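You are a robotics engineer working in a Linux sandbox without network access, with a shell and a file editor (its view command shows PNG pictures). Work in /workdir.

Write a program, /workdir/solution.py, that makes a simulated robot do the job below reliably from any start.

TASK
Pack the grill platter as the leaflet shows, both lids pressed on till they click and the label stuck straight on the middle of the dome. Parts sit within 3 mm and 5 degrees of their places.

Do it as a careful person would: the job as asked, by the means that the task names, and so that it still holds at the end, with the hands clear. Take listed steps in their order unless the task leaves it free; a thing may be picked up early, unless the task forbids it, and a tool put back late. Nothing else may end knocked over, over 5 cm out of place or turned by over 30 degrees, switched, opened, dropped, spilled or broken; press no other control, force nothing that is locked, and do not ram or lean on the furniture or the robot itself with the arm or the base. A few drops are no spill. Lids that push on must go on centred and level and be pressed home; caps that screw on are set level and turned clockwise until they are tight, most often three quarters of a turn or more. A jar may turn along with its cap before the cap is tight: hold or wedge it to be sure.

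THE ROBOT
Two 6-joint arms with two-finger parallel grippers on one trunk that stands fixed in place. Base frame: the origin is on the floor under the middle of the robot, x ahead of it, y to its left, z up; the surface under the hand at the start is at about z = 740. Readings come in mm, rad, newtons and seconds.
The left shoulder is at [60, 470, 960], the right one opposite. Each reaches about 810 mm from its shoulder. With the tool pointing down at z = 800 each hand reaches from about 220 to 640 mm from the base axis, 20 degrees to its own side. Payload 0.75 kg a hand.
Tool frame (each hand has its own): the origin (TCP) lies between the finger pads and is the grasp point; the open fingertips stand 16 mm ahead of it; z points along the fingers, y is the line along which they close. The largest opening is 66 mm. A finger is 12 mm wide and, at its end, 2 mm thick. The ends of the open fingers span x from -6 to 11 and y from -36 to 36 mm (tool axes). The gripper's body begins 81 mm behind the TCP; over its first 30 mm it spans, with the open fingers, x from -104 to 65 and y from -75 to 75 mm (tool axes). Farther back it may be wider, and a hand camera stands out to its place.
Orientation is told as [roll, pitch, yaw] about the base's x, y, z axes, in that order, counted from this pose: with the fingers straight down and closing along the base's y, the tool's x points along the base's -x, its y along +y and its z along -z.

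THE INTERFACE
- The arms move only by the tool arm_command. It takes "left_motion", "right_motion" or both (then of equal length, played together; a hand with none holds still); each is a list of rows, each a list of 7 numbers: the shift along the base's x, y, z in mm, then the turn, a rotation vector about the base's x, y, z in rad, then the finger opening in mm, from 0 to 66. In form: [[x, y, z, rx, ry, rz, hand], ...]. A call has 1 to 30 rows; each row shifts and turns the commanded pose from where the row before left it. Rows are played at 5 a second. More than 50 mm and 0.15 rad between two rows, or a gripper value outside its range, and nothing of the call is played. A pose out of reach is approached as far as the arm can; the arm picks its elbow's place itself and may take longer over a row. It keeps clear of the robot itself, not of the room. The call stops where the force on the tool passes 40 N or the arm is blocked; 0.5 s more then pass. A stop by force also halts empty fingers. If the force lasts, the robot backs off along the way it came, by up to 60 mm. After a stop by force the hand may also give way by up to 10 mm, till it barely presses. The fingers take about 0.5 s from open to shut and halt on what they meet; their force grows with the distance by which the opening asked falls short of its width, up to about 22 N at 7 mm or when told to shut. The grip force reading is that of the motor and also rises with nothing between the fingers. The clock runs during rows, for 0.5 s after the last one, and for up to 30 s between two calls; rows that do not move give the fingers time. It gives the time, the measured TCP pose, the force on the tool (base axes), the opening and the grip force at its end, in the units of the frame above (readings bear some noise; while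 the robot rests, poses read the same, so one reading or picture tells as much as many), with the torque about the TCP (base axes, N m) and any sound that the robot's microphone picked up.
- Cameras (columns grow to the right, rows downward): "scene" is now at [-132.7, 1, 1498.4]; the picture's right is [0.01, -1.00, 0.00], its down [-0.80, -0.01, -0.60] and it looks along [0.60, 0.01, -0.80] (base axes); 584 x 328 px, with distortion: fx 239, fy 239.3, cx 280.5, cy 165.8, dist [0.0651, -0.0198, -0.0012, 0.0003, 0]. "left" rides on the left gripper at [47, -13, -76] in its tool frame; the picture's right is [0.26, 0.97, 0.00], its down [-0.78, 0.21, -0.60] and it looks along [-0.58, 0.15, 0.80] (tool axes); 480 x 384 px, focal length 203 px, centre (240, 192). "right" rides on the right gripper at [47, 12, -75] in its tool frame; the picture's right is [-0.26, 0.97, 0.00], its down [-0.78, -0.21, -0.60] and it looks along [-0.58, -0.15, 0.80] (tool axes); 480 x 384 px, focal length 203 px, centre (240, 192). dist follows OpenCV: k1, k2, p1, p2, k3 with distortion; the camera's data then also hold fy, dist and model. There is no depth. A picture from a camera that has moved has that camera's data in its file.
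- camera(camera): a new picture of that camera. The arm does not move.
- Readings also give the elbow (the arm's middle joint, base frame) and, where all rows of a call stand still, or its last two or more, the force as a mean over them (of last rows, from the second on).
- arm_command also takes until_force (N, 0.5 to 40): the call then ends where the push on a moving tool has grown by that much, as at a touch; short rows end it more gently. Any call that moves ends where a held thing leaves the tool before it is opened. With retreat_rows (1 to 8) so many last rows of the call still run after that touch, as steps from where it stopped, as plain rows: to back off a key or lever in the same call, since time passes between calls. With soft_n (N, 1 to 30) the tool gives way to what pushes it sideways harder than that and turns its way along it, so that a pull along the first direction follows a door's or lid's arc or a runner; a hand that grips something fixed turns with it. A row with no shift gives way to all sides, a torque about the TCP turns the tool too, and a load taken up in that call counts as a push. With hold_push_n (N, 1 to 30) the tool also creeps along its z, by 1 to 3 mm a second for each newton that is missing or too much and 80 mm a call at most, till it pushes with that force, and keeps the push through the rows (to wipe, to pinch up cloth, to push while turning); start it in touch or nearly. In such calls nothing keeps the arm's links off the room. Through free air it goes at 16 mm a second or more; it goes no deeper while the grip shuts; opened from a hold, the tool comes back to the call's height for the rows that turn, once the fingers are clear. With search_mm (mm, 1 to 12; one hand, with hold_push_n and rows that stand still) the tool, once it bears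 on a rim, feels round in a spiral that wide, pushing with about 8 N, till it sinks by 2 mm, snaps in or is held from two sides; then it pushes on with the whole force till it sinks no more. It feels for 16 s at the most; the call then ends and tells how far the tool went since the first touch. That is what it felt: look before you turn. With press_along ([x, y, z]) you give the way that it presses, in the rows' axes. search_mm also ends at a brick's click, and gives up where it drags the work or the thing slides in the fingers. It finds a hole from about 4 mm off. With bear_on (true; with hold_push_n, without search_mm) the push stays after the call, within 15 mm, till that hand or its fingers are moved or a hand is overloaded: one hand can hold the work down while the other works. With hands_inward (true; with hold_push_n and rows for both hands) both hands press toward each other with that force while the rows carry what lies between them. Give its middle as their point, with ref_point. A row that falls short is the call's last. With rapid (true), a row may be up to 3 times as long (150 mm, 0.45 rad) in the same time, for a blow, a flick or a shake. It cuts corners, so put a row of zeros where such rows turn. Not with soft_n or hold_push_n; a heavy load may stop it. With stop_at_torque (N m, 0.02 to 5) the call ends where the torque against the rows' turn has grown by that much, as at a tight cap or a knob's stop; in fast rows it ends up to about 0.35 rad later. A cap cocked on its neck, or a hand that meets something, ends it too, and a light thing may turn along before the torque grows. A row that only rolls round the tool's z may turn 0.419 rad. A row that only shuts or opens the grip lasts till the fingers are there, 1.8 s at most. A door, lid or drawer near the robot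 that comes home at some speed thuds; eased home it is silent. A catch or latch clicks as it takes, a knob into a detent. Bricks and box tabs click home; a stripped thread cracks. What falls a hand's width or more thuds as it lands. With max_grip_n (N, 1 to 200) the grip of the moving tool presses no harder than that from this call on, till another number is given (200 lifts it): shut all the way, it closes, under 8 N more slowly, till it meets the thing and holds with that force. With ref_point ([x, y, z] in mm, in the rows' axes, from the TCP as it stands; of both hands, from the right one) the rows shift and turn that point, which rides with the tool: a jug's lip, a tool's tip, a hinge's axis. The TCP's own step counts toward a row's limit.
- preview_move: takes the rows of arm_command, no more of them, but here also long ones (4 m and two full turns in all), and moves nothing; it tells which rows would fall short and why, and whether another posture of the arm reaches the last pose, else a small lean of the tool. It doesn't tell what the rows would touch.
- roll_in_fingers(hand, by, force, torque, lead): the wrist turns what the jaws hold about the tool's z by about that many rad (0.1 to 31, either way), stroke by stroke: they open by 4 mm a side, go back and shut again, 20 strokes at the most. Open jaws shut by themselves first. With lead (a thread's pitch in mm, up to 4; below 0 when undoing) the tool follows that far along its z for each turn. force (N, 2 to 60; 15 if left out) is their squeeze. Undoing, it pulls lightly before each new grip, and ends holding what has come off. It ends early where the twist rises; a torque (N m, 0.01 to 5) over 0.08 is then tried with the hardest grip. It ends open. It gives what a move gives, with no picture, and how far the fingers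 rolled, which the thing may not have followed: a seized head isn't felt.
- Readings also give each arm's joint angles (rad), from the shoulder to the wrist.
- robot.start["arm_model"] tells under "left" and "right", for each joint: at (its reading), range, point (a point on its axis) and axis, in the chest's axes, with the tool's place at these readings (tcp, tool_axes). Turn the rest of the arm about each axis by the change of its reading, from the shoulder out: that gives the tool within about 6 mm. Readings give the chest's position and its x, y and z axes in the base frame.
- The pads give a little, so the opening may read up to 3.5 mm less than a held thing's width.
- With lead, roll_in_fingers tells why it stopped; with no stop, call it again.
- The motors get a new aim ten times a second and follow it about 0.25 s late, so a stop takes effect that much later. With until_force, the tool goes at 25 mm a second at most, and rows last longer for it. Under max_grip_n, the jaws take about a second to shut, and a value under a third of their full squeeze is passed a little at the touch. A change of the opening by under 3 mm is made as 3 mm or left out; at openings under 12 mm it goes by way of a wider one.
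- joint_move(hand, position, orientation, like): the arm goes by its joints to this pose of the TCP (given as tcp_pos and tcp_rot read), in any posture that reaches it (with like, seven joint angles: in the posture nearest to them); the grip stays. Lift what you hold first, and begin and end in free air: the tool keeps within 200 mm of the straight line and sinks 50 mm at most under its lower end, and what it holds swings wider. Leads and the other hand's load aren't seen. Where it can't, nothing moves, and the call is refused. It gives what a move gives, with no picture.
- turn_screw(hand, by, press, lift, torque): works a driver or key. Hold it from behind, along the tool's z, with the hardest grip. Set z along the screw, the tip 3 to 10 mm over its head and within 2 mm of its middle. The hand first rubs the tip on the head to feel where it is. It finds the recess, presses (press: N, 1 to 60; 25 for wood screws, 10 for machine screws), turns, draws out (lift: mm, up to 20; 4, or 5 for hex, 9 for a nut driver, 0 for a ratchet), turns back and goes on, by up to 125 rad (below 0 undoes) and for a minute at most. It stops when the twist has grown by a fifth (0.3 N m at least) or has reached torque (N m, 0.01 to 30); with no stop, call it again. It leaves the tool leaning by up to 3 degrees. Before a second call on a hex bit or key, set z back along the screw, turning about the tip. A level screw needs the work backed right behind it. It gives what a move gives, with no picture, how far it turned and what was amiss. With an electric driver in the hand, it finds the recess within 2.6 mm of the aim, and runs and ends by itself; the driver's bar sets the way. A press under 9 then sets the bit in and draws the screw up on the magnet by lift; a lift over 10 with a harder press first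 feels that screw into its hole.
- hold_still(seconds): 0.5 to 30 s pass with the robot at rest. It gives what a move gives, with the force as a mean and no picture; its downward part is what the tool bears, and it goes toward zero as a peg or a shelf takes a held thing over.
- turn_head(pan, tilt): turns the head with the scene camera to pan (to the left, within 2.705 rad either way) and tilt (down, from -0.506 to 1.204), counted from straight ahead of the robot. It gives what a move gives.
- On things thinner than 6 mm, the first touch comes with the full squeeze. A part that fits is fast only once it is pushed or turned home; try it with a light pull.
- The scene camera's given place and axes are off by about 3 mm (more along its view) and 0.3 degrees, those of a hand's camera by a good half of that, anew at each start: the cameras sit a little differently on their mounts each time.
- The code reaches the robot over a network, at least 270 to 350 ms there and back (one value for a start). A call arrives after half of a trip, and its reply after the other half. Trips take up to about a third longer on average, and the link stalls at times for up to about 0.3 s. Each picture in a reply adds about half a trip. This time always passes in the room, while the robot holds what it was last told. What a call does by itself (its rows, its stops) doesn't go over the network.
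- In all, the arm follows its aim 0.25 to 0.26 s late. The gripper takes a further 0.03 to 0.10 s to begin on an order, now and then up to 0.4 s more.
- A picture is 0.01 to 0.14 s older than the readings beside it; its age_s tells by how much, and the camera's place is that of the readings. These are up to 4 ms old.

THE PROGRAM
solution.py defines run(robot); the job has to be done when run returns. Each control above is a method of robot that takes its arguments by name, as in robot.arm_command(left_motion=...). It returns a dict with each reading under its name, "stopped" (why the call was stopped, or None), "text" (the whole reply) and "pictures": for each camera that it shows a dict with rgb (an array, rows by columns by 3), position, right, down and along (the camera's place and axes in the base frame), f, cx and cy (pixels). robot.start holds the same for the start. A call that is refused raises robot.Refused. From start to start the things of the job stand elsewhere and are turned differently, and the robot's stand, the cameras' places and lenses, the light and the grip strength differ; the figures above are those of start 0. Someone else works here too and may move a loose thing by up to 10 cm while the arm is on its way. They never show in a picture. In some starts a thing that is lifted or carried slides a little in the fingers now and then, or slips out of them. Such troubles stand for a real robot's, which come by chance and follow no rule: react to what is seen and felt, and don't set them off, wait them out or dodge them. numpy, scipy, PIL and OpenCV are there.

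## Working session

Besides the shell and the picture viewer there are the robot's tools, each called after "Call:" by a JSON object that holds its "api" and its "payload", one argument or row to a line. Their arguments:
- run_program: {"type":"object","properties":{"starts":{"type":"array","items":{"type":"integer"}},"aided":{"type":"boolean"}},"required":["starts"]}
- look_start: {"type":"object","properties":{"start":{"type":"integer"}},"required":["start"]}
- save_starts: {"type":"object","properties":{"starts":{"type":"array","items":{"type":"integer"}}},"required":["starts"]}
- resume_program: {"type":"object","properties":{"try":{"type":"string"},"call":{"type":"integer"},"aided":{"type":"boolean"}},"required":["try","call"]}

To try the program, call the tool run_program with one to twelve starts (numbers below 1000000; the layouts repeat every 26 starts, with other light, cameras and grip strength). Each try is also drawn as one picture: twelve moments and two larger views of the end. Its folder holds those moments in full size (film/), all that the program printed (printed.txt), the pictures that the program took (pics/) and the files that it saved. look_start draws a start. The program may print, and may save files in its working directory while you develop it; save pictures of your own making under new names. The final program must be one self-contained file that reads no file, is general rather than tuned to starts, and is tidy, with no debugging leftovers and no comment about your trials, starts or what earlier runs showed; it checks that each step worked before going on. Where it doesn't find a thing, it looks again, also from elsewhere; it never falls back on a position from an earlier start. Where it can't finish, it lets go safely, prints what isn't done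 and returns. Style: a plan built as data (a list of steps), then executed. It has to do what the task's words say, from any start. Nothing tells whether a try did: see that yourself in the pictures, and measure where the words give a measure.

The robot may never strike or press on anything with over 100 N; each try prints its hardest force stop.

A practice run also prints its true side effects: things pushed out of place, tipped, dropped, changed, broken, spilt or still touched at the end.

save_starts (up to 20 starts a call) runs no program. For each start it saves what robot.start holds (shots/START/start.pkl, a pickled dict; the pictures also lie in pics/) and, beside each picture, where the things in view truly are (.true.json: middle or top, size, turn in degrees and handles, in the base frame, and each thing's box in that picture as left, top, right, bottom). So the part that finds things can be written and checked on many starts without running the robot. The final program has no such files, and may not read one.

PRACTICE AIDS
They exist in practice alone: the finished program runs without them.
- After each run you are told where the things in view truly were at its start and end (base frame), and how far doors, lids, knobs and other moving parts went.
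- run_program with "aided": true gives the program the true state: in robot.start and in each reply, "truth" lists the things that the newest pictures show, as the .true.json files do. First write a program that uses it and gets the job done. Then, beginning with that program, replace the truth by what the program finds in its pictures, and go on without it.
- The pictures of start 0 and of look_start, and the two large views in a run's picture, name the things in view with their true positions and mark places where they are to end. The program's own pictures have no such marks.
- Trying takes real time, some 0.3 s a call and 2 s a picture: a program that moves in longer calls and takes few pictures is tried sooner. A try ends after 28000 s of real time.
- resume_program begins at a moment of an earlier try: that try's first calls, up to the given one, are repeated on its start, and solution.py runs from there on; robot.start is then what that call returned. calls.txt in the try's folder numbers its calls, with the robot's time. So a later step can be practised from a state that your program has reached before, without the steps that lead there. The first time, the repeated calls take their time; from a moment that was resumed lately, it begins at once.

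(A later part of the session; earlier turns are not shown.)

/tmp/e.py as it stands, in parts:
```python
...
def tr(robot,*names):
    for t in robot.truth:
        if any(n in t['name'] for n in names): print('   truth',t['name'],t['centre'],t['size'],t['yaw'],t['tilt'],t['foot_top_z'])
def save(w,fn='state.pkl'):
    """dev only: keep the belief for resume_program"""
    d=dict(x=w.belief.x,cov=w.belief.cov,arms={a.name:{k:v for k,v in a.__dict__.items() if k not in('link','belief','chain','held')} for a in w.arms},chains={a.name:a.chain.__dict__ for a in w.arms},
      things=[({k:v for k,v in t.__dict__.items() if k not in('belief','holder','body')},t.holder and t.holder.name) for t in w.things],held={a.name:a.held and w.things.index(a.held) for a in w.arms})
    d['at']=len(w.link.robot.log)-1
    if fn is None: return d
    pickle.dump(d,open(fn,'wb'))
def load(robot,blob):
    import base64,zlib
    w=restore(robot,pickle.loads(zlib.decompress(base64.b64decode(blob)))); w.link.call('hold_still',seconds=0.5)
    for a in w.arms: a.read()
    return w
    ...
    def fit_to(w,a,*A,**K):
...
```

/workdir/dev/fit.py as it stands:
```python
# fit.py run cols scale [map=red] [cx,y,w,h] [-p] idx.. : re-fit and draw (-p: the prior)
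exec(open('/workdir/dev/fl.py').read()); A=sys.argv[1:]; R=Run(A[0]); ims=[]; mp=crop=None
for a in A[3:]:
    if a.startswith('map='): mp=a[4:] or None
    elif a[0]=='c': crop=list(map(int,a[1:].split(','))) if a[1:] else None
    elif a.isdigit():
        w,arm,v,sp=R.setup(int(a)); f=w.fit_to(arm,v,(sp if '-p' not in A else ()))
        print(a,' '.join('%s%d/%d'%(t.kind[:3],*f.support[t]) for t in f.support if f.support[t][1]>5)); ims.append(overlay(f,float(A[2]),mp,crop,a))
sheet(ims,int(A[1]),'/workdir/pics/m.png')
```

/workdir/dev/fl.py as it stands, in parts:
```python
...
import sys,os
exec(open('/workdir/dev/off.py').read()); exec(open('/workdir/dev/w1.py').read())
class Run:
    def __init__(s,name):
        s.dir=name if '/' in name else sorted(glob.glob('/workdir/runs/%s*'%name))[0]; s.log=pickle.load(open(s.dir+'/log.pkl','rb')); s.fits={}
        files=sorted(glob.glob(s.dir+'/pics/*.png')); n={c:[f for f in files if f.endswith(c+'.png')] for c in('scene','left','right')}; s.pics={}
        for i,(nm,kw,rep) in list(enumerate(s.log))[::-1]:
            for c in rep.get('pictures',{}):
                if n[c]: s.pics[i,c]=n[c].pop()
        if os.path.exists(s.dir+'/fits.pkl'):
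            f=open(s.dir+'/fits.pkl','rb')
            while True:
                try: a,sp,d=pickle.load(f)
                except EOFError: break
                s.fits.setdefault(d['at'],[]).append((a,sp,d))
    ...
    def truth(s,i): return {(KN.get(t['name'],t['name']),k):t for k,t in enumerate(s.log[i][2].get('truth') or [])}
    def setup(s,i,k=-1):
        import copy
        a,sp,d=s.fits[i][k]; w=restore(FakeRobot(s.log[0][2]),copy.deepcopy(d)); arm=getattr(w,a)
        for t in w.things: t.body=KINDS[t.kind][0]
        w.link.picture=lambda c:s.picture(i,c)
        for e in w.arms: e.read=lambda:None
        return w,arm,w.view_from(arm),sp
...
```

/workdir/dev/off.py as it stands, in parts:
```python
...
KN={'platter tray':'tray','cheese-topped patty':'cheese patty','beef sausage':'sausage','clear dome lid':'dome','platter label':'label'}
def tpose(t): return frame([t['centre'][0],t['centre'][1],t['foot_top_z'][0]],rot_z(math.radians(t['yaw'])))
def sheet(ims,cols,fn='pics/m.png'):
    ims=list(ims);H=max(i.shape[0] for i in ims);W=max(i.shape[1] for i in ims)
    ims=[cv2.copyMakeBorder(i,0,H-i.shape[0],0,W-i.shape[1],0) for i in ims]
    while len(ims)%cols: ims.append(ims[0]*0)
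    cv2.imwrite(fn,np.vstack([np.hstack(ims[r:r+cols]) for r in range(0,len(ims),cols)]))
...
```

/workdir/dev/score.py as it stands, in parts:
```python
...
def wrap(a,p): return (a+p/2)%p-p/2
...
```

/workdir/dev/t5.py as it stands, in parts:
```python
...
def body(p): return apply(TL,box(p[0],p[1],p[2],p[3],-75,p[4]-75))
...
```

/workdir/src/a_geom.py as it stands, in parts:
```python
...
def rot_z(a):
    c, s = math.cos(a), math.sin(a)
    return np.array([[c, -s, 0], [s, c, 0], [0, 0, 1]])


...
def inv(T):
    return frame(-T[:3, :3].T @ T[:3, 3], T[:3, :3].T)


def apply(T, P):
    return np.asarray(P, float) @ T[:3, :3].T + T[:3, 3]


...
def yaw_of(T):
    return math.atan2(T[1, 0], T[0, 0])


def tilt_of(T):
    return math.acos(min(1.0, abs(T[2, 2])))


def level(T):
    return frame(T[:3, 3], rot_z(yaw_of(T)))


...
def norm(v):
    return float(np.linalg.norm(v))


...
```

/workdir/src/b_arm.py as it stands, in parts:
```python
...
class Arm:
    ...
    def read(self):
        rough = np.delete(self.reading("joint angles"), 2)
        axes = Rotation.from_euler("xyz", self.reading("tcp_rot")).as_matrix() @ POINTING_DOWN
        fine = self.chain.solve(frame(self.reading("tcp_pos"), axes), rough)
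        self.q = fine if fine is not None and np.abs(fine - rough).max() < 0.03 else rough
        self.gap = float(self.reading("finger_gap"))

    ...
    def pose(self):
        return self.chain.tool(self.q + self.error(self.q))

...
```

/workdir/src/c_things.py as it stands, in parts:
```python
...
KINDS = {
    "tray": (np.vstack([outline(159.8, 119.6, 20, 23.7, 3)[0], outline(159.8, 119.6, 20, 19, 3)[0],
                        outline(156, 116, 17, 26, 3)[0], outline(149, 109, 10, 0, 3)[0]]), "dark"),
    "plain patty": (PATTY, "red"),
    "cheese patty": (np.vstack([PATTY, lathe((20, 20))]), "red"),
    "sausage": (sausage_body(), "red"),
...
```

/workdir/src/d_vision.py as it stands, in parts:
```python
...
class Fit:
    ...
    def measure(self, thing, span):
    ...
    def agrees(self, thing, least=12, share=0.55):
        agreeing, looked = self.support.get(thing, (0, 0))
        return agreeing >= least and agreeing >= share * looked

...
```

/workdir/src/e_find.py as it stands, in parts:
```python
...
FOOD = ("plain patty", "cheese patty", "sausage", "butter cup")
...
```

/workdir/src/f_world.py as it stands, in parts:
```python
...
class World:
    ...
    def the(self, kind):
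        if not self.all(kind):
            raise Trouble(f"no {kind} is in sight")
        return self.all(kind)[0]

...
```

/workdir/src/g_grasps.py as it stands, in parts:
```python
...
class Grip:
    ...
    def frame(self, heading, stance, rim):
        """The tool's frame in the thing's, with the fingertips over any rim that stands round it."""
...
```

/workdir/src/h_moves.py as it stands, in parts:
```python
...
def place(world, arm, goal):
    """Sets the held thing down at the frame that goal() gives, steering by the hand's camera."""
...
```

```bash
cd /workdir; grep -v -e ' look ' -e ' ease ' -e ' found ' runs/035_start2/trace.txt | cut -c1-200 | head -90; sed -n '/LAY_LABEL/,$p' runs/035_start2/trace.txt | cut -c1-260
```

```text
0 STEP 0 find the parts t 0.0
15 STEP 1 pack a plain patty t 53.7
15 PICK left plain patty [318.7 -85.5 748.0] tilt 21 stretch 0.897
TROUBLE the plain patty isn't where it should be
24 PICK left plain patty [338.8 -99.2 748.0] tilt 21 stretch 0.926
   held gap 48.8 [ -0.7   0.6   1.3] [ -1.8  -2.2   0.6] truth [ -1.2   0.4] z[768.0, 786.0] yaw -96 tilt 0
49 SET plain patty off [ -1.6  -0.7   0.0] truth [ -6.5   3.7] z[744.0, 762.0] yaw -85 tilt 0 | tray truth [ -5.5   3.7] 
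49 STEP 2 pack a plain patty t 131.5
49 PICK left plain patty [304.0 -164.4 748.0] tilt 37 stretch 0.920
   held gap 49.5 [ -2.4   0.3   3.5] [ -0.6  -1.5   0.1] truth [ -0.1   3.7] z[775.0, 794.0] yaw -99 tilt 1
74 SET plain patty off [  0.1  -1.1  -0.0] truth [ -3.3  -0.3] z[744.0, 762.0] yaw 93 tilt 0 | tray truth [ -3.0   1.2] 
74 STEP 3 pack a plain patty t 192.2
74 PICK right plain patty [289.6 -248.8 748.0] tilt 0 stretch 0.526
   held gap 49.5 [ -0.2   0.1  -0.0] [ -1.0  -0.5  -0.5] truth [  2.3   0.4] z[778.0, 797.0] yaw -98 tilt 1
97 SET plain patty off [  0.3  -1.1  -0.0] truth [  0.0   2.1] z[748.0, 766.0] yaw 92 tilt 0 | tray truth [ -1.5   3.2] 
97 PICK left plain patty [307.0 -76.1 748.0] tilt 15 stretch 0.904
   held gap 49.5 [ -1.5   0.3   2.3] [ -0.3   0.5   0.2] truth [ -1.6   1.0] z[777.0, 796.0] yaw 93 tilt 0
117 SET plain patty off [ -1.0   0.3   0.0] truth [ -3.7   2.2] z[744.0, 762.0] yaw 93 tilt 0 | tray truth [ -3.3   0.6] 
117 STEP 4 pack a cheese patty t 301.5
117 PICK left cheese patty [405.6 -94.7 748.0] tilt 32 stretch 0.916
   held gap 49.5 [ -1.7   0.2   2.7] [ -0.6  -2.5   0.3] truth [ -0.8   4.5] z[783.0, 804.0] yaw -99 tilt 1
135 SET cheese patty off [ -0.6  -0.4  -0.0] truth [ -5.7   3.5] z[744.0, 764.0] yaw -88 tilt 0 | tray truth [ -5.4   3.0] 
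135 STEP 5 pack a cheese patty t 339.3
135 PICK right cheese patty [392.2 -179.3 748.0] tilt 0 stretch 0.729
   held gap 49.5 [ -0.9   0.1   0.3] [ -1.1  -0.5  -0.0] truth [  0.9   1.9] z[779.0, 800.0] yaw -99 tilt 0
156 SET cheese patty off [  0.7  -0.8  -0.0] truth [ -1.0   1.8] z[748.0, 768.0] yaw 93 tilt 0 | tray truth [ -3.6   5.1] 
156 PICK left cheese patty [308.0 -75.8 748.0] tilt 21 stretch 0.886
   held gap 48.8 [ -2.0   0.2   4.0] [ -0.5  -0.4   0.3] truth [ -3.3   1.3] z[778.0, 798.0] yaw 93 tilt 0
181 SET cheese patty off [ -0.7   1.6  -0.0] truth [ -4.5   3.6] z[744.0, 764.0] yaw 93 tilt 0 | tray truth [ -3.3   2.6] 
181 STEP 6 pack a cheese patty t 450.7
181 PICK right cheese patty [379.7 -263.1 748.0] tilt 37 stretch 0.424
   held gap 48.2 [ -0.9  -0.4   3.3] [  0.4  -0.3  -0.5] truth [ -2.5   0.6] z[784.0, 804.0] yaw -98 tilt 0
205 SET cheese patty off [ -1.4  -0.9  -0.0] truth [ -3.9   2.1] z[744.0, 764.0] yaw -87 tilt 0 | tray truth [ -4.6   1.8] 
205 STEP 7 pack a sausage t 506.4
205 PICK left sausage [274.7 305.5 748.0] tilt 11 stretch 0.386
   held gap 23.1 [ -0.2   0.1   0.1] [ -0.4  -0.4   0.4] truth [ -4.6  -1.1] z[782.0, 806.0] yaw -87 tilt 1
229 SET sausage off [ -0.7  -0.5  -0.0] truth [ -3.9   0.2] z[744.0, 767.0] yaw -87 tilt 0 | tray truth [ -3.7  -0.3] 
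229 STEP 8 pack a sausage t 561.2
229 PICK left sausage [325.2 306.4 748.0] tilt 7 stretch 0.553
   held gap 22.8 [ -0.0  -0.0   0.5] [  0.5   0.2   0.0] truth [ -4.1  -0.9] z[782.0, 805.0] yaw -87 tilt 0
247 SET sausage off [ -0.7   0.2   0.0] truth [ -4.1  -1.4] z[744.0, 767.0] yaw -88 tilt 0 | tray truth [ -3.7  -1.0] 
247 STEP 9 pack a sausage t 598.8
247 PICK left sausage [280.4 165.5 748.0] tilt 8 stretch 0.585
   held gap 22.8 [ -1.2   0.2   0.8] [ -0.6  -1.2   0.0] truth [ -4.0  -2.5] z[782.0, 805.0] yaw -87 tilt 0
265 SET sausage off [ -1.0   0.4   0.0] truth [ -4.0  -0.2] z[744.0, 767.0] yaw -87 tilt 0 | tray truth [ -4.1  -0.4] 
265 STEP 10 pack a sausage t 635.4
265 PICK left sausage [330.7 167.2 748.0] tilt 0 stretch 0.674
   held gap 22.4 [ -0.8   0.0   0.8] [  0.1  -0.7   0.3] truth [ -3.1  -1.3] z[781.0, 805.0] yaw -87 tilt 0
284 SET sausage off [ -0.1   0.3   0.0] truth [ -3.6  -1.9] z[744.0, 767.0] yaw -87 tilt 0 | tray truth [ -3.7  -1.0] 
284 STEP 11 put the butter cup in the middle t 671.9
284 PICK left butter cup [520.3 -74.3 740.0] tilt 44 stretch 0.948
   held gap 48.2 [ -3.7   0.1   0.3] [  0.0  -0.6   0.3] truth [ -3.8   2.1] z[771.0, 803.0] yaw -84 tilt 0
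307 SET butter cup off [  1.0  -0.5   0.0] truth [ -5.9   1.0] z[744.0, 776.0] yaw -93 tilt 0 | tray truth [ -4.9   0.5] 
307 STEP 12 close the butter cup t 723.1
307 DRAG right [591.6  -0.8 740.0] [-90.0   0.0   0.0] tilt 41
    316 press 2.5 miss [  0.3   2.6   2.2] F [ -1.2   0.7   4.7] clicks 0 
    322 press 2.5 miss [  0.0   2.7   2.8] F [ -5.4  -5.5   4.5] clicks 0 
    328 press 2.5 miss [  0.4   1.9   2.6] F [  1.4   0.4   4.3] clicks 0 
   went [-87.6  -0.2  -0.1] truth [ -1.1   2.9] z[740.0, 751.0] yaw -97 tilt 0
331 PICK left cup lid [504.1  -0.9 739.9] tilt 27 stretch 0.914
   held gap 56.1 [ -1.3  -0.2   1.2] [  0.4  -0.7  -0.2] truth [ -3.2   2.5] z[771.0, 782.0] yaw -97 tilt 0
357 SET cup lid off [  0.4  -1.8   0.0] truth [ -5.6   1.6] z[769.0, 780.0] yaw -107 tilt 0 | tray truth [ -4.8   0.4] 
357 PRESS_HOME t 845.5
    364 press 2 miss [  0.7  -1.1  -2.1] F [ -5.2   2.7   3.2] clicks 0 
    365 press 5 miss [  0.7  -0.9  -1.7] F [ -2.5   1.3  12.8] clicks 0 
    366 press 8 miss [  0.3  -1.3  -0.5] F [ -3.5   2.7  15.4] clicks 1 
367 STEP 13 close the dome t 868.7
367 PICK left dome [459.5 575.6 740.0] tilt 0 stretch 0.535
   held gap 22.8 [  1.2   1.2   0.6] [ -0.4   1.7   0.1] truth [ -5.9   1.6] z[774.0, 837.0] yaw -2 tilt 0
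385 SET dome off [ -1.1   1.1   0.0] truth [ -5.5  -2.6] z[759.0, 821.0] yaw -88 tilt 0 | tray truth [ -6.5  -1.5] 
385 PRESS_HOME t 908.6
    391 press 2 miss [  1.1  -0.6   0.3] F [ -3.7   2.2   3.2] clicks 1 
    392 press 5 miss [  1.1  -0.6   0.5] F [ -4.6   2.8  10.3] clicks 1 
    393 press 8 miss [  1.0  -0.4   0.6] F [ -1.0   0.0  15.9] clicks 1 
    394 press 11 miss [  1.0  -0.4   0.7] F [  0.1   0.1  19.2] clicks 1 
    395 press 14 miss [  0.9  -0.5   0.7] F [ -3.2   2.3  20.9] clicks 2 
396 STEP 14 stick the label on t 931.6
396 PEEL_LABEL t 931.6
416 PASS_LABEL t 999.2
433 LAY_LABEL t 1047.2
    454 press 0.5 miss [ -0.1   0.1  -4.9] F [ -0.5   2.0   1.8] clicks 2 
    455 press 2 miss [  0.3  -0.0  -2.2] F [ -4.0   2.0   6.0] clicks 2 
    456 press 4 miss [  0.1  -0.1  -1.8] F [ -2.4   3.5  10.7] clicks 2 
460 STEP 15 smooth the label t 1111.7
    466 press 4 miss [  1.5  -0.6   0.1] F [ -0.1   0.5  10.0] clicks 2 
    469 press 4 miss [  1.5  -1.2   0.1] F [ -0.3   0.1  11.1] clicks 2 
    472 press 4 miss [  1.7  -0.7   0.3] F [  1.2  -0.5  12.5] clicks 2 
    475 press 4 miss [  0.9   0.8   0.0] F [ -1.6   0.9  10.7] clicks 2 
    478 press 4 miss [  0.7  -1.1   0.2] F [ -0.2   0.3   9.3] clicks 2 
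    481 press 4 miss [  1.0  -1.0   0.3] F [ -4.5   1.9   9.1] clicks 2 
433 LAY_LABEL t 1047.2
  437 look l [ -0.0   0.8   0.4] [  0.6  -0.5  -0.2] tra35/36 cup67/68 dom79/199
    438 ease [  4.3   6.9 -27.9] -> [ -0.6   1.7  -0.7] 0.6deg
    439 ease [ -0.6   1.7   0.0] -> [ -0.9   2.1  -2.8] 0.3deg
    440 ease [ -0.9   2.1  -3.5] -> [ -0.4   0.9  -0.3] 0.4deg
    442 ease [ -0.4   0.9   0.0] -> [ -0.5   0.8   0.2] 0.2deg
    443 ease [ -0.5   0.8   0.0] -> [ -0.1   0.5   0.4] 0.2deg
  444 look l [  0.5  -0.1   1.3] [  0.0  -0.3  -0.1] tra30/35 lab54/57 sau0/17 sau9/58 cup31/31 dom87/165 LABEL [  2.3  -0.3] 1.6 tilt 15[[506.0, 215.0, 821.0], -89.0, 839.0] [[504.0, 220.0, 789.0], -88.0, 820.0]
    445 ease [  0.3   2.3   0.0] -> [  0.8  -0.1   1.7] 0.3deg
    446 ease [  0.8  -0.1   0.0] -> [ -0.4   0.7  -1.0] 0.4deg
  447 look l [  0.1  -0.2   0.2] [  0.1  -0.1  -0.0] tra30/36 lab53/56 che19/34 sau9/18 sau10/52 cup31/31 dom97/171 LABEL [  1.4  -0.4] 0.3 tilt 15[[507.0, 216.0, 821.0], -91.0, 838.0] [[504.0, 220.0, 789.0], -88.0, 820.0]
    448 ease [  0.5   1.3   0.0] -> [  0.2   0.5   0.2] 0.3deg
  449 look l [  0.1  -0.2   0.1] [  0.1  -0.1  -0.0] tra33/36 lab54/57 che18/33 sau11/19 sau4/47 cup30/30 dom73/170 LABEL [  0.4  -0.6] 0.1 tilt 15[[507.0, 217.0, 821.0], -91.0, 839.0] [[504.0, 220.0, 789.0], -88.0, 820.0]
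    450 ease [  0.7   1.9  -4.1] -> [ -0.4   0.2  -0.0] 0.5deg
    451 ease [ -0.4   1.0  -4.0] -> [  0.7  -0.1   1.0] 0.3deg
    452 ease [  0.7   0.4  -3.0] -> [  0.1   0.6   0.2] 0.4deg
  453 look l [ -0.1  -0.2   0.9] [ -0.0   0.1   0.0] tra31/35 lab64/65 sau0/20 cup17/17 dom88/177 LABEL [  1.5   0.5] 0.7 tilt 5[[508.0, 219.0, 815.0], -91.0, 826.0] [[503.0, 220.0, 789.0], -88.0, 820.0]
    454 press 0.5 miss [ -0.1   0.1  -4.9] F [ -0.5   2.0   1.8] clicks 2 
    455 press 2 miss [  0.3  -0.0  -2.2] F [ -4.0   2.0   6.0] clicks 2 
    456 press 4 miss [  0.1  -0.1  -1.8] F [ -2.4   3.5  10.7] clicks 2 
    458 ease [ -0.0   0.3   3.9] -> [  1.3   1.5   1.8] 0.2deg
460 STEP 15 smooth the label t 1111.7
  462 look l [  1.6   0.4  -0.6] [ -0.1  -0.2  -0.0] tra70/70 lab160/161 dom145/317 LABEL [ -2.0   4.6] -2.6 tilt 0[[507.0, 223.0, 803.0], -91.0, 804.0] [[503.0, 221.0, 789.0], -88.0, 820.0]
  464 look l [ -0.4   0.0  -0.0] [  0.0   0.2   0.1] tra35/35 lab160/160 dom114/233 LABEL [ -1.9   4.9] -2.6 tilt 0[[507.0, 223.0, 803.0], -91.0, 804.0] [[503.0, 221.0, 789.0], -88.0, 820.0]
    466 press 4 miss [  1.5  -0.6   0.1] F [ -0.1   0.5  10.0] clicks 2 
    469 press 4 miss [  1.5  -1.2   0.1] F [ -0.3   0.1  11.1] clicks 2 
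    472 press 4 miss [  1.7  -0.7   0.3] F [  1.2  -0.5  12.5] clicks 2 
    475 press 4 miss [  0.9   0.8   0.0] F [ -1.6   0.9  10.7] clicks 2 
    478 press 4 miss [  0.7  -1.1   0.2] F [ -0.2   0.3   9.3] clicks 2 
    481 press 4 miss [  1.0  -1.0   0.3] F [ -4.5   1.9   9.1] clicks 2 
    484 press 4 miss [  1.2   0.0   0.3] F [ -1.6   0.4   8.9] clicks 2 
    487 press 4 miss [  0.9  -1.4   0.4] F [ -2.9   1.9   9.7] clicks 2 
    490 press 4 miss [  0.6  -0.9   0.4] F [  0.6   0.4  10.5] clicks 2 
```

```bash
cd /workdir; cat dev/off.py; cat > dev/a1.py <<'E'
# placement analysis: errors (thing - pocket) in the tool's heading frame, truth vs belief, at each look of a placing
exec(open('/workdir/dev/fl.py').read())
np.set_printoptions(precision=1,suppress=True,linewidth=200,formatter={'float':lambda v:'%5.1f'%v})
import copy
kind=sys.argv[1]; rows=[]
for name in sys.argv[2:]:
  for r in sorted(glob.glob('/workdir/runs/%s*'%name)):
    R=Run(r); idx=sorted(R.fits)
    sets=[int(l.split()[0]) for l in open(r+'/trace.txt') if ' SET ' in l and kind in l]
    for s in sets:
        looks=[i for i in idx if i<=s][-2:]; out=[]
        for i in looks:
            w,arm,v,sp=R.setup(i); w.fit_to(arm,v,sp); tray=w.the('tray')
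            if i==looks[0]:
                k=w.things.index(arm.held); head=arm.pose[:3,:3]@[0,1,0]; H=rot_z(math.atan2(head[1],head[0])-math.pi/2)[:2,:2]; tilt=np.degrees(tilt_of(arm.pose))
            th=w.things[k]; tr=R.truth(i); tt=[t for (n,_),t in tr.items() if n=='tray'][0]; c=min([t for (n,_),t in tr.items() if n==th.kind],key=lambda t:norm(np.array(t['centre'])-th.place))
            pk=[*th.pocket,0]; b=(th.place-apply(tray.pose,pk))[:2]
            ty=math.radians(tt['yaw']); ty+=np.clip(wrap(yaw_of(tray.pose)-ty,math.pi),-.0087,.0087)*.5
            t=np.array(c['centre'][:2])-apply(frame(tt['centre'],rot_z(ty)),pk)[:2]
            out+=[b@H,t@H,[th.place[2]-tray.place[2]+740-c['foot_top_z'][0]]]
        if norm(out[3])<10:
            print(r[-7:],s,arm.name[0],'%-12s'%th.kind,'%-11s'%(th.pocket,),'tilt %2.0f'%tilt,'held bel',out[0],'tru',out[1],'dz %4.1f'%out[2][0],'| set bel',out[3],'tru',out[4],'yaw %.1f %.0f'%(np.degrees(wrap(yaw_of(th.pose)-yaw_of(tray.pose),math.pi/2)),wrap(c['yaw']-tt['yaw'],90)),'trayyaw %.1f'%np.degrees(wrap(yaw_of(tray.pose)-math.radians(tt['yaw']),math.pi))); rows.append(np.concatenate(out))
rows=np.array(rows); 
for nm,x in(('held tru-bel',rows[:,2:4]-rows[:,0:2]),('set tru-bel',rows[:,7:9]-rows[:,5:7]),('set tru',rows[:,7:9]),('set bel',rows[:,5:7])): print(nm,'mean',x.mean(0),'sd',x.std(0))
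E
python3 dev/a1.py patty 035; python3 dev/a1.py sausage 035
```

```text
import pickle,glob,sys,time
for f in sorted(glob.glob('/workdir/src/[a-z]_*.py')): exec(compile(open(f).read(),f,'exec'))
np.set_printoptions(precision=1,suppress=True,linewidth=190,formatter={'float':lambda v:'%5.1f'%v})
KN={'platter tray':'tray','cheese-topped patty':'cheese patty','beef sausage':'sausage','clear dome lid':'dome','platter label':'label'}
def tpose(t): return frame([t['centre'][0],t['centre'][1],t['foot_top_z'][0]],rot_z(math.radians(t['yaw'])))
def sheet(ims,cols,fn='pics/m.png'):
    ims=list(ims);H=max(i.shape[0] for i in ims);W=max(i.shape[1] for i in ims)
    ims=[cv2.copyMakeBorder(i,0,H-i.shape[0],0,W-i.shape[1],0) for i in ims]
    while len(ims)%cols: ims.append(ims[0]*0)
    cv2.imwrite(fn,np.vstack([np.hstack(ims[r:r+cols]) for r in range(0,len(ims),cols)]))
def draw(view,Ps,sc=1.5,gamma=.7,rot=True,text=''):
    im=(255*np.clip(view.rgb[...,::-1]/255.,0,1)**gamma).astype(np.uint8); im=cv2.resize(im,None,fx=sc,fy=sc,interpolation=cv2.INTER_CUBIC)
    for P,col in Ps:
        uv,d=view.project(P)
        for u in uv[d>5]:
            u=(u+.5)*sc-.5
            if 0<=u[0]<im.shape[1]-1 and 0<=u[1]<im.shape[0]-1: im[int(u[1]+.5),int(u[0]+.5)]=col
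    im=im[::-1,::-1].copy() if rot else im
    cv2.putText(im,text,(3,14),0,.5,(0,255,255)); return im
class FakeRobot:
    class Refused(Exception): pass
    def __init__(s,start): s.start=start
class Replay:
    """Feeds a logged run back to the program."""
    class Refused(Exception): pass
    class End(BaseException): pass
    def __init__(s,folder,stop=None):
        s.log=[]; s.full=pickle.load(open(folder+'/log.pkl','rb')); s.files=sorted(glob.glob(folder+'/pics/*.png')); s.stop=stop
        s.n={c:[f for f in s.files if f.endswith(c+'.png')] for c in('scene','left','right')}
        s.start=s.next('start'); s.truth=s.start.get('truth')
    def next(s,name):
        if len(s.log)>=len(s.full) or (s.stop and len(s.log)>s.stop): raise s.End()
        n,kw,rep=s.full[len(s.log)]
        if n!=name: print('replay diverged at',len(s.log),n,name); raise s.End()
        s.log.append((n,kw,rep))
        if 'refused' in rep: raise s.Refused(rep['refused'])
        rep=dict(rep); rep['pictures']={c:dict(p,rgb=cv2.imread(s.n[c].pop(0))[...,::-1].copy()) for c,p in rep['pictures'].items()}
        s.truth=rep.get('truth') or getattr(s,'truth',None)
        return rep
    def __getattr__(s,name):
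        if name=='truth': raise AttributeError
        def kind(n,kw):
            if n!='arm_command': return n
            m=np.array(kw.get('left_motion') or kw.get('right_motion')); return 'move' if np.abs(m[:,:6]).max()>0 else 'grip'
        def f(**kw):
            k=kind(name,kw); peek=lambda: kind(*s.full[len(s.log)][:2]) if len(s.log)<len(s.full) else None
            if k=='move' and peek() not in('move',None): return s.last
            skipped=False
            while k!='move' and peek()=='move': s.last=s.next('arm_command'); skipped=True
            rep=s.next(name)
            if 't' in rep: s.last=rep
            elif skipped: rep=dict(s.last,pictures=rep['pictures'])
            return rep
        return f
def wire(B,n=20):
    return np.vstack([B[i]+(B[j]-B[i])*np.linspace(0,1,n)[:,None] for i in range(8) for j in range(i) if bin(i^j).count('1')==1])
_start1 37 l plain patty  (-105, 70)  tilt 20 held bel [  1.2  -0.1] tru [ -0.1  -0.6] dz -1.7 | set bel [ -0.4  -1.4] tru [ -1.4  -2.1] yaw -0.0 1 trayyaw 0.7
_start1 78 l plain patty  (-105, -70) tilt 35 held bel [  0.1   0.1] tru [ -2.7   0.5] dz -1.1 | set bel [ -1.6  -0.2] tru [ -2.7   0.5] yaw 0.1 2 trayyaw 0.8
_start1 128 l plain patty  (105, 0)    tilt 17 held bel [  1.2  -0.0] tru [  0.3   0.6] dz -1.9 | set bel [ -0.5  -1.9] tru [ -1.4  -0.5] yaw 0.2 -3 trayyaw 0.1
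_start1 148 l cheese patty (-105, 0)   tilt 28 held bel [ -0.3   1.3] tru [ -2.9   1.0] dz -1.3 | set bel [ -0.2  -0.6] tru [ -0.3  -0.5] yaw 0.2 1 trayyaw 0.4
_start1 191 l cheese patty (105, 70)   tilt 28 held bel [ -0.5  -0.1] tru [ -1.4   1.0] dz -0.6 | set bel [  0.3  -0.2] tru [ -0.0   0.9] yaw -0.0 0 trayyaw 1.0
_start1 216 r cheese patty (105, -70)  tilt 36 held bel [  0.6  -0.6] tru [ -2.9  -1.1] dz -3.0 | set bel [ -1.9   1.5] tru [ -0.9   1.2] yaw 0.6 2 trayyaw 0.7
_start2 49 l plain patty  (-105, 70)  tilt 19 held bel [  0.7   0.0] tru [ -0.4  -0.8] dz -1.9 | set bel [ -0.7  -1.6] tru [ -0.4  -2.2] yaw 0.2 2 trayyaw -0.7
_start2 74 l plain patty  (-105, -70) tilt 35 held bel [ -1.1   0.9] tru [ -4.5   0.8] dz  0.1 | set bel [ -1.0   0.3] tru [ -2.3   0.8] yaw 0.1 0 trayyaw -0.3
_start2 117 l plain patty  (105, 0)    tilt 16 held bel [  0.8   1.3] tru [ -1.5   1.2] dz -1.1 | set bel [ -0.7  -0.8] tru [ -2.3  -0.6] yaw -0.2 0 trayyaw -0.1
_start2 135 l cheese patty (-105, 0)   tilt 29 held bel [ -1.5  -1.1] tru [ -3.8  -1.9] dz -1.0 | set bel [ -0.0  -0.7] tru [ -0.5  -0.5] yaw 0.0 -1 trayyaw -0.2
_start2 181 l cheese patty (105, 70)   tilt 22 held bel [ -0.7   0.4] tru [ -2.4   0.9] dz -1.8 | set bel [ -1.6   0.9] tru [ -2.7   1.9] yaw 0.5 1 trayyaw 0.7
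_start2 205 r cheese patty (105, -70)  tilt 36 held bel [  0.6  -0.6] tru [ -1.6  -0.7] dz -2.6 | set bel [ -1.7   0.2] tru [ -0.9   0.0] yaw 0.0 1 trayyaw 0.0
_start3 35 l plain patty  (-105, 70)  tilt 12 held bel [  1.1   1.5] tru [  0.4   0.8] dz -1.4 | set bel [ -0.8   0.1] tru [ -0.3  -0.0] yaw 0.3 4 trayyaw 0.6
_start3 58 l plain patty  (-105, -70) tilt 34 held bel [ -1.8  -0.3] tru [ -5.3  -1.0] dz -0.6 | set bel [ -1.2   0.1] tru [ -3.2  -0.3] yaw -0.0 0 trayyaw 1.1
_start3 105 l plain patty  (105, 0)    tilt 22 held bel [ -1.1   1.3] tru [ -2.5   1.7] dz -1.5 | set bel [ -1.6   1.2] tru [ -1.9   0.9] yaw 0.3 -1 trayyaw 0.5
_start3 122 l cheese patty (-105, 0)   tilt 23 held bel [  1.3   0.7] tru [  0.5   0.6] dz -1.0 | set bel [ -0.1  -0.7] tru [  0.5   0.6] yaw -0.2 1 trayyaw 0.9
_start3 147 l cheese patty (105, 70)   tilt 41 held bel [ -1.1   1.3] tru [ -4.3   1.3] dz -0.9 | set bel [ -1.6   0.7] tru [ -2.9   1.4] yaw 0.1 7 trayyaw 1.0
_start3 174 r cheese patty (105, -70)  tilt 35 held bel [  0.7  -0.5] tru [ -2.2   0.2] dz -3.1 | set bel [ -2.3  -0.1] tru [ -0.8   0.4] yaw 0.5 2 trayyaw 0.6
_start4 37 l plain patty  (-105, 70)  tilt 33 held bel [ -0.2   1.1] tru [ -3.6   0.7] dz -1.4 | set bel [ -0.2  -0.9] tru [ -0.3  -1.8] yaw -0.3 0 trayyaw -0.3
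_start4 81 l plain patty  (-105, -70) tilt 14 held bel [ -1.0   1.0] tru [ -1.3   0.6] dz -1.3 | set bel [ -0.3  -1.1] tru [ -0.4  -1.2] yaw 0.0 -1 trayyaw -0.1
_start4 115 r plain patty  (105, 0)    tilt 32 held bel [ -0.8  -1.4] tru [ -1.0  -0.7] dz -2.7 | set bel [ -2.7  -0.1] tru [ -1.0  -0.7] yaw -0.3 -1 trayyaw -0.9
_start4 139 l plain patty  (105, 0)    tilt 25 held bel [  0.7   1.0] tru [  0.2   1.4] dz -1.0 | set bel [ -0.8  -0.9] tru [ -1.2  -0.1] yaw 0.1 0 trayyaw -0.9
_start4 180 l cheese patty (-105, 0)   tilt 13 held bel [  1.6  -0.3] tru [ -1.7  -1.8] dz -4.1 | set bel [ -1.2  -1.1] tru [ -0.8  -1.3] yaw 0.0 -1 trayyaw 0.2
_start4 201 r cheese patty (105, 70)   tilt 40 held bel [ -1.2   0.2] tru [ -2.1   0.3] dz -1.9 | set bel [ -1.2   0.9] tru [  0.7  -0.5] yaw -0.8 1 trayyaw -0.2
_start4 222 r cheese patty (105, -70)  tilt 14 held bel [  0.5  -0.4] tru [  0.4  -0.9] dz -4.6 | set bel [ -0.6   1.0] tru [  0.6   0.4] yaw 0.1 -1 trayyaw 0.4
_start5 35 l plain patty  (-105, 70)  tilt 13 held bel [ -1.7   0.5] tru [ -1.9  -0.4] dz -1.3 | set bel [ -0.6   0.8] tru [ -0.4   0.9] yaw -0.3 -1 trayyaw -0.7
_start5 56 l plain patty  (-105, -70) tilt 32 held bel [ -0.0  -0.3] tru [ -0.8  -0.0] dz -0.2 | set bel [ -0.5   0.5] tru [ -1.8   0.2] yaw 0.1 -1 trayyaw -0.7
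_start5 99 l plain patty  (105, 0)    tilt 22 held bel [  1.4   0.2] tru [ -0.1  -0.2] dz -1.1 | set bel [ -1.2   0.1] tru [ -2.3   0.4] yaw 0.0 -1 trayyaw -1.0
_start5 119 l cheese patty (-105, 0)   tilt 17 held bel [ -1.8   0.2] tru [ -3.0   0.9] dz -1.0 | set bel [  0.1  -0.7] tru [ -0.8   0.7] yaw -0.1 -3 trayyaw -0.9
_start5 135 l cheese patty (105, 70)   tilt 34 held bel [ -0.5   0.2] tru [ -3.5  -0.4] dz -0.4 | set bel [ -1.4   0.1] tru [ -3.6   0.8] yaw 0.1 0 trayyaw 0.4
_start5 172 r cheese patty (105, -70)  tilt 27 held bel [  1.7   0.2] tru [  0.1   0.6] dz -2.8 | set bel [ -1.1   0.7] tru [  0.1   0.6] yaw 0.8 3 trayyaw 0.7
_start6 39 l plain patty  (-105, 70)  tilt 15 held bel [ -0.2  -1.2] tru [ -1.3  -1.2] dz -1.1 | set bel [ -0.7   0.3] tru [ -1.6   0.5] yaw -0.3 -1 trayyaw -0.5
_start6 64 l plain patty  (-105, -70) tilt 30 held bel [ -0.3   0.9] tru [ -4.0   1.2] dz -1.7 | set bel [ -1.8   0.1] tru [ -4.1   0.0] yaw -0.5 -2 trayyaw -0.3
_start6 112 l plain patty  (105, 0)    tilt 14 held bel [ -0.8   0.7] tru [ -2.7   0.7] dz -3.5 | set bel [ -1.3  -0.3] tru [ -1.8   0.3] yaw 0.2 -3 trayyaw 0.1
_start6 129 l cheese patty (-105, 0)   tilt 15 held bel [  0.1   0.2] tru [ -1.4  -0.2] dz -1.6 | set bel [ -0.6  -1.1] tru [ -0.9  -1.5] yaw -0.0 0 trayyaw -0.1
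_start6 147 l cheese patty (105, 70)   tilt 32 held bel [  0.3  -1.0] tru [ -4.4   0.3] dz -0.5 | set bel [ -1.2   0.2] tru [ -3.8   1.2] yaw 0.5 1 trayyaw 0.0
_start6 188 r cheese patty (105, -70)  tilt 36 held bel [  0.9  -1.9] tru [ -2.9  -0.1] dz -3.6 | set bel [ -1.8   1.0] tru [ -0.8   2.0] yaw 0.2 4 trayyaw 0.5
held tru-bel mean [ -1.9  -0.0] sd [  1.2   0.7]
set tru-bel mean [ -0.3   0.2] sd [  1.1   0.7]
set tru mean [ -1.3   0.1] sd [  1.2   1.0]
set bel mean [ -1.0  -0.1] sd [  0.7   0.8]
_start1 237 l sausage      (0.0, 87.0) tilt 16 held bel [  0.0  -1.3] tru [  0.3  -2.0] dz -1.0 | set bel [ -0.7  -0.4] tru [ -0.6   0.0] yaw 0.1 1 trayyaw 0.6
_start1 255 l sausage      (0.0, -87.0) tilt  9 held bel [  0.4  -0.2] tru [  1.6  -0.0] dz  0.8 | set bel [ -0.6  -0.2] tru [ -0.4   0.0] yaw 0.2 1 trayyaw 1.0
_start1 273 l sausage      (0.0, 51.0) tilt  5 held bel [ -1.1   1.2] tru [ -0.8   1.0] dz -1.5 | set bel [ -1.0  -1.0] tru [ -0.8  -1.0] yaw 0.3 1 trayyaw 0.6
_start1 290 l sausage      (0.0, -51.0) tilt  3 held bel [ -0.4   0.1] tru [  0.8  -1.0] dz -0.4 | set bel [  0.4  -0.0] tru [  0.8  -0.0] yaw 0.0 1 trayyaw 0.6
_start2 229 l sausage      (0.0, 87.0) tilt  9 held bel [  0.2  -0.3] tru [ -0.1  -0.9] dz  0.1 | set bel [  0.5  -0.7] tru [ -0.0  -0.9] yaw 0.1 1 trayyaw -0.0
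_start2 247 l sausage      (0.0, -87.0) tilt  8 held bel [  0.1  -1.3] tru [  0.9  -1.1] dz  1.4 | set bel [ -0.3  -0.7] tru [ -0.0  -1.1] yaw -0.3 0 trayyaw -0.1
_start2 265 l sausage      (0.0, 51.0) tilt  5 held bel [ -1.3   1.0] tru [ -1.3   0.1] dz  0.2 | set bel [ -0.4  -1.0] tru [ -0.4  -1.0] yaw 0.6 1 trayyaw -0.4
_start2 284 l sausage      (0.0, -51.0) tilt  1 held bel [  0.7   0.6] tru [  1.4  -0.1] dz -1.1 | set bel [ -0.3  -0.1] tru [  0.4  -0.0] yaw 0.6 1 trayyaw -0.4
_start3 202 l sausage      (0.0, 87.0) tilt 20 held bel [ -0.0  -0.4] tru [  0.7  -0.0] dz -0.6 | set bel [  2.4   0.7] tru [  2.6   1.0] yaw 0.7 1 trayyaw 1.2
_start3 225 l sausage      (0.0, -87.0) tilt  7 held bel [ -0.2   0.3] tru [  0.7  -0.0] dz  0.1 | set bel [  0.7   1.4] tru [  0.6   1.0] yaw 0.1 0 trayyaw 1.2
_start3 245 l sausage      (0.0, 51.0) tilt 10 held bel [ -0.3  -0.5] tru [  0.5  -1.0] dz  0.2 | set bel [ -0.2  -0.0] tru [ -0.6   0.0] yaw 0.3 0 trayyaw 0.9
_start3 265 l sausage      (0.0, -51.0) tilt  7 held bel [ -1.2  -0.2] tru [ -1.4  -0.0] dz -0.4 | set bel [ -0.7   1.5] tru [ -0.5   1.0] yaw 0.3 0 trayyaw 0.9
_start4 264 l sausage      (0.0, 87.0) tilt 20 held bel [ -0.1  -0.5] tru [ -1.6  -1.8] dz -0.3 | set bel [ -0.3  -2.8] tru [ -1.5  -1.8] yaw 0.2 1 trayyaw 0.1
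_start4 284 l sausage      (0.0, 87.0) tilt 26 held bel [  0.5   0.2] tru [  0.6   0.1] dz  0.1 | set bel [  0.6   0.2] tru [  0.7   1.1] yaw 0.4 1 trayyaw 0.2
_start4 307 l sausage      (0.0, -87.0) tilt  7 held bel [  1.7   0.4] tru [  3.1   0.7] dz -2.2 | set bel [ -0.4  -0.4] tru [  0.1  -0.1] yaw 0.8 2 trayyaw 0.5
_start4 331 l sausage      (0.0, 51.0) tilt 15 held bel [ -0.3   0.3] tru [ -2.3  -0.8] dz -7.3 | set bel [  0.3   0.6] tru [ -0.2   1.1] yaw 0.9 1 trayyaw 0.2
_start4 351 l sausage      (0.0, -51.0) tilt  9 held bel [ -1.1  -1.5] tru [ -1.7  -1.0] dz -2.0 | set bel [ -0.6   0.5] tru [ -0.6   1.0] yaw 0.6 1 trayyaw -0.1
_start5 201 l sausage      (0.0, 87.0) tilt 27 held bel [  0.1   1.1] tru [ -2.2   0.1] dz -3.1 | set bel [ -3.0  -1.2] tru [ -3.2  -0.8] yaw 1.1 2 trayyaw 0.5
_start6 209 l sausage      (0.0, 87.0) tilt  6 held bel [  0.1  -0.3] tru [  0.4  -0.8] dz -1.3 | set bel [  0.4  -1.0] tru [ -0.6  -0.7] yaw 0.4 1 trayyaw 0.6
_start6 230 l sausage      (0.0, -87.0) tilt  8 held bel [  0.6   0.8] tru [  1.6   0.6] dz  0.2 | set bel [  0.8   0.2] tru [  0.6   0.7] yaw 0.0 1 trayyaw 0.6
_start6 249 l sausage      (0.0, 51.0) tilt  8 held bel [  0.4   0.5] tru [  0.7   0.1] dz  1.1 | set bel [ -0.1  -0.4] tru [ -0.4  -0.8] yaw 1.1 1 trayyaw 0.3
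_start6 269 l sausage      (0.0, -51.0) tilt  1 held bel [  0.5   0.6] tru [  1.3  -0.2] dz -0.6 | set bel [  0.8  -0.4] tru [  0.3  -1.2] yaw 0.4 1 trayyaw 0.2
held tru-bel mean [  0.2  -0.4] sd [  1.0   0.5]
set tru-bel mean [ -0.1   0.1] sd [  0.4   0.4]
set tru mean [ -0.2  -0.1] sd [  1.0   0.9]
set bel mean [ -0.1  -0.2] sd [  1.0   0.9]
```

```bash
cd /workdir; grep ' look ' runs/035_start6/trace.txt | awk '{print $1}' | sed -n 8,50p | tr '\n' ' '; python3 dev/fit.py 035_start6 3 3 c140,110,200,160 51 53 60 64 142 147
```

```text
27 30 30 32 32 39 42 44 49 53 53 55 55 57 57 64 69 71 77 77 80 80 82 82 87 91 93 100 102 102 104 104 107 107 112 114 116 121 123 123 125 125 129 Traceback (most recent call last):
  File "/workdir/dev/fit.py", line 7, in <module>
    w,arm,v,sp=R.setup(int(a)); f=w.fit_to(arm,v,(sp if '-p' not in A else ()))
               ~~~~~~~^^^^^^^^
  File "<string>", line 21, in setup
KeyError: 51
```

```bash
cd /workdir; python3 dev/fit.py 035_start6 3 2.5 c120,90,240,200 42 44 53 57 64 147
```

```text
42 fee44/45 pla91/96 pla52/52 che14/14 che34/34 che77/77
44 fee30/30 pla98/98 pla53/53 che28/28 che56/57
53 tra166/178 pla14/14 pla76/76 sau32/32 sau64/95 dom122/151
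57 tra169/199 pla76/76 sau27/70 dom95/107
64 tra190/206 pla16/16 pla95/95 sau34/34 sau63/95 dom149/163
147 tra139/157 pla51/51 che76/96 but26/26 cup21/21
```

View /workdir/pics/m.png

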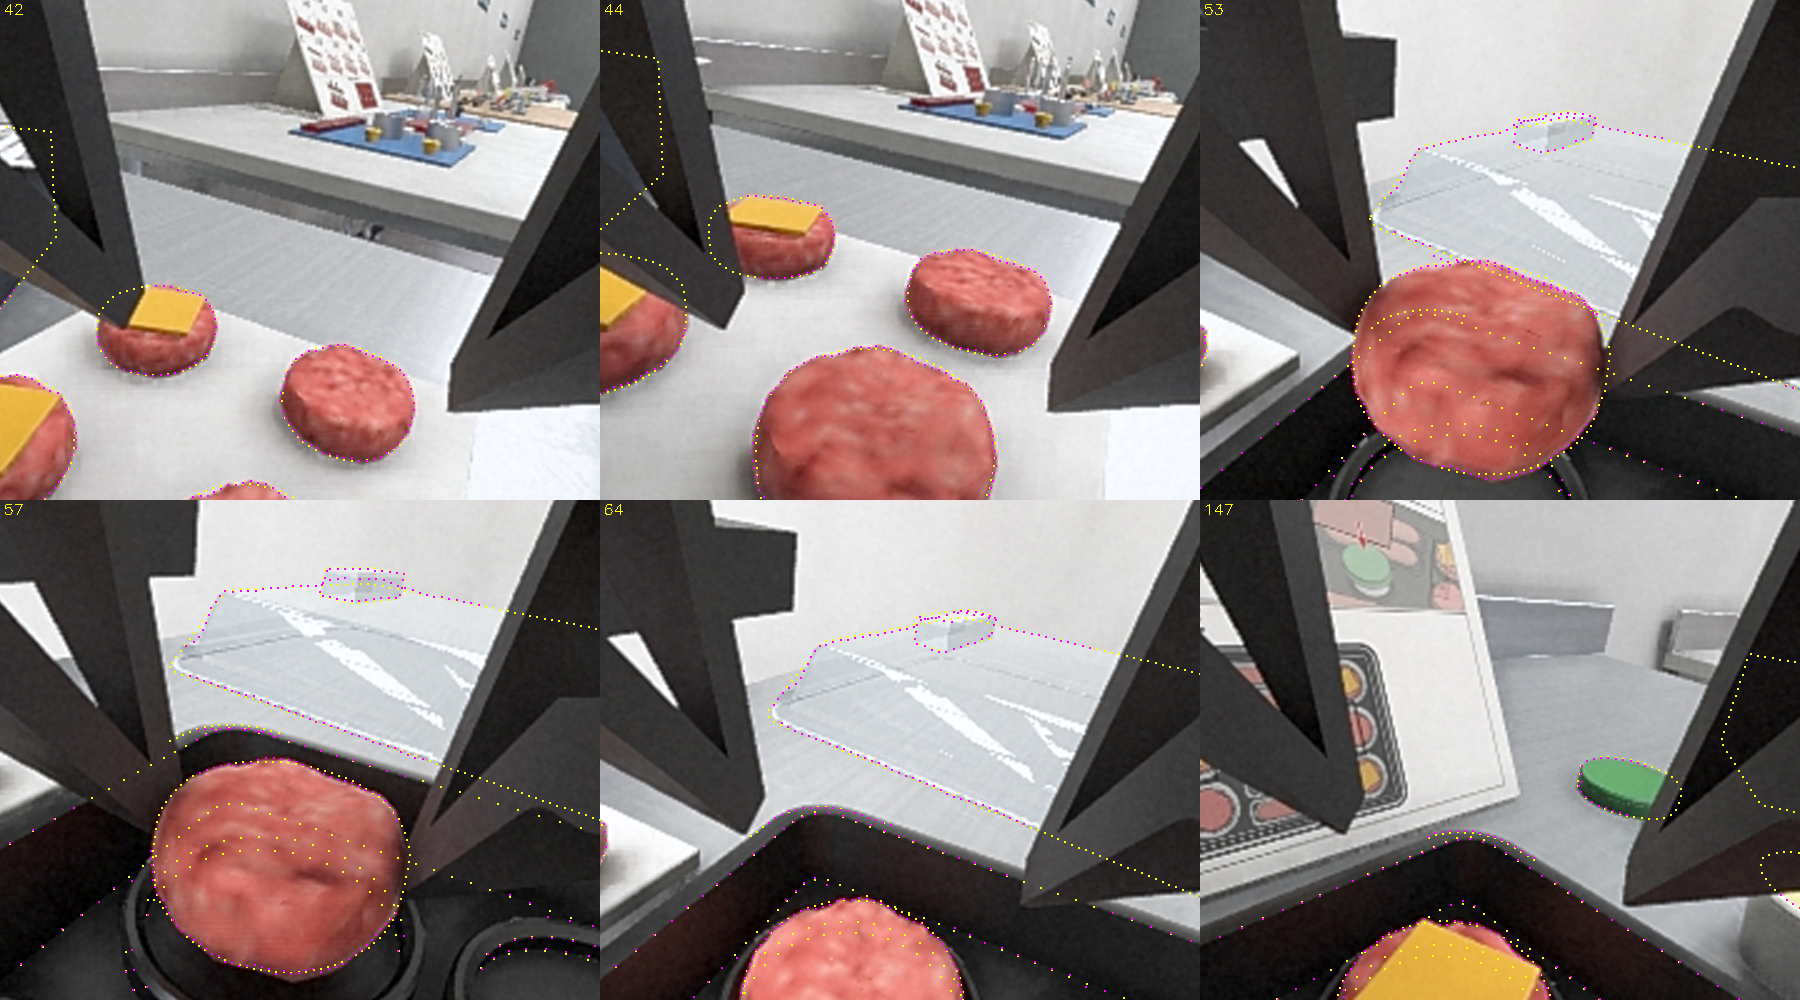

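```bash
cd /workdir; cat > dev/a2.py <<'E'
# support-function residuals of things against truth, camera fitted on the tray
exec(open('/workdir/dev/fl.py').read())
rows=[]
for r in sorted(glob.glob('/workdir/runs/035*')):
    R=Run(r)
    for i in sorted(R.fits):
        w,arm,v,sp=R.setup(i); tr=R.truth(i); tt=[t for (n,_),t in tr.items() if n=='tray']
        if not tt: continue
        tray=w.the('tray')
        if norm(w.the('dome').place[:2]-tray.place[:2])<200: break
        f=w.fit_to(arm,v,sp)
        if f.support[tray][0]<110: continue
        tt=tt[0]; ty=math.radians(tt['yaw'])
        B=frame([*tt['centre'][:2],740],rot_z(ty))@inv(level(tray.pose))   # belief -> truth
        for k,th in enumerate(w.things):
            if th.kind not in FOOD or th.lost or not f.agrees(th): continue
            p=apply(B,th.place); c=[t for (n,_),t in tr.items() if n==th.kind]
            if not c: continue
            c=min(c,key=lambda t:norm(np.array(t['centre'][:2])-p[:2]))
            if norm(np.array(c['centre'][:2])-p[:2])>7 or norm(th.place-tray.place)>170 or c['tilt']>1: continue
            T=tpose(c); eye=apply(inv(T)@B,v.pose[:3,3]); A=(inv(T)@B@v.pose)[:3,:3]
            if norm(eye)>260: continue
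            for local,n,px,sh in f.measure(th,3)[0]:
                N=np.c_[n*v.focus,-(n*(px-v.centre)).sum(1)]@A.T; N/=np.linalg.norm(N,axis=1,keepdims=True)
                d=N@eye; ident=int(r[-1])*100+k
                rows+=[(ident,FOOD.index(th.kind),th.holder is not None,i,*N[j],d[j],norm(eye)) for j in range(len(d))]
np.save('/tmp/supp.npy',np.array(rows)); print(len(rows))
E
time python3 dev/a2.py; cat > dev/a3.py <<'E'
exec(open('/workdir/dev/off.py').read())
S=np.load('/tmp/supp.npy'); ims=[]
for kind in (0,1):
  for held in (0,1):
    s=S[(S[:,1]==kind)&(S[:,2]==held)]; body=KINDS[FOOD[kind]][0]; res=s[:,7]-(s[:,4:7]@body.T).max(1); el=np.degrees(np.arcsin(s[:,6]))
    print(FOOD[kind],'held',held,' '.join('%d:%.1f(%.1f)'%(e,np.median(res[m]),res[m].std()) for e in range(-70,80,10) for m in [abs(el-e)<5] if m.sum()>30))
  s=S[(S[:,1]==kind)]; res=s[:,7]-(s[:,4:7]@body.T).max(1); el=np.degrees(np.arcsin(s[:,6])); az=np.degrees(np.arctan2(s[:,5],s[:,4]))
  for k in sorted(set(s[:,0]%100)):
    m=s[:,0]%100==k; im=np.full((160,360,3),128,np.uint8)
    for a,e,x in zip(az[m],el[m],res[m]): cv2.circle(im,(int(a+180),int(80-e)),1,(int(np.clip(128-x*60,0,255)),int(128-min(abs(x)*30,128)),int(np.clip(128+x*60,0,255))),-1)
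    cv2.putText(im,'%s %d'%(FOOD[kind],k),(3,12),0,.4,(255,255,255)); ims.append(im)
sheet(ims,3)
E
python3 dev/a3.py
```

```text
37098
plain patty held 0 -60:-2.1(0.6) -50:-0.7(1.0) -40:0.0(1.0) -30:-0.3(1.1) -20:-0.1(1.0) -10:-0.0(1.1) 0:0.1(1.0) 10:-0.3(1.1) 20:-0.9(0.8) 30:-0.5(0.8) 40:-0.8(0.8) 50:-1.0(0.9) 60:-1.1(0.8) 70:-0.9(0.7)
plain patty held 1 -40:0.7(1.7) -30:-0.1(1.3) -20:-0.3(1.0) -10:-0.5(0.9) 0:-0.5(0.9) 30:-1.6(0.5) 40:-1.4(0.9) 50:-1.1(1.1) 60:-0.8(1.8) 70:-0.2(0.7)
cheese patty held 0 -60:-2.0(0.9) -50:-0.8(1.0) -40:-0.2(1.3) -30:-0.1(1.2) -20:-0.1(1.1) -10:-0.1(1.1) 0:0.1(1.1) 10:-0.5(1.0) 20:-0.6(0.8) 30:-0.4(0.9) 40:-0.6(0.9) 50:-0.6(1.0) 60:-0.2(0.9) 70:-0.1(0.9)
cheese patty held 1 -50:1.4(0.5) -40:0.5(0.6) -30:0.2(0.9) -20:1.3(1.0) -10:-0.1(0.9) 0:-0.3(1.0) 40:-2.5(1.4) 50:-2.6(1.4) 60:-1.3(1.1) 70:-2.1(0.7)
real	1m18.197s
user	2m34.575s
sys	0m0.417s
```

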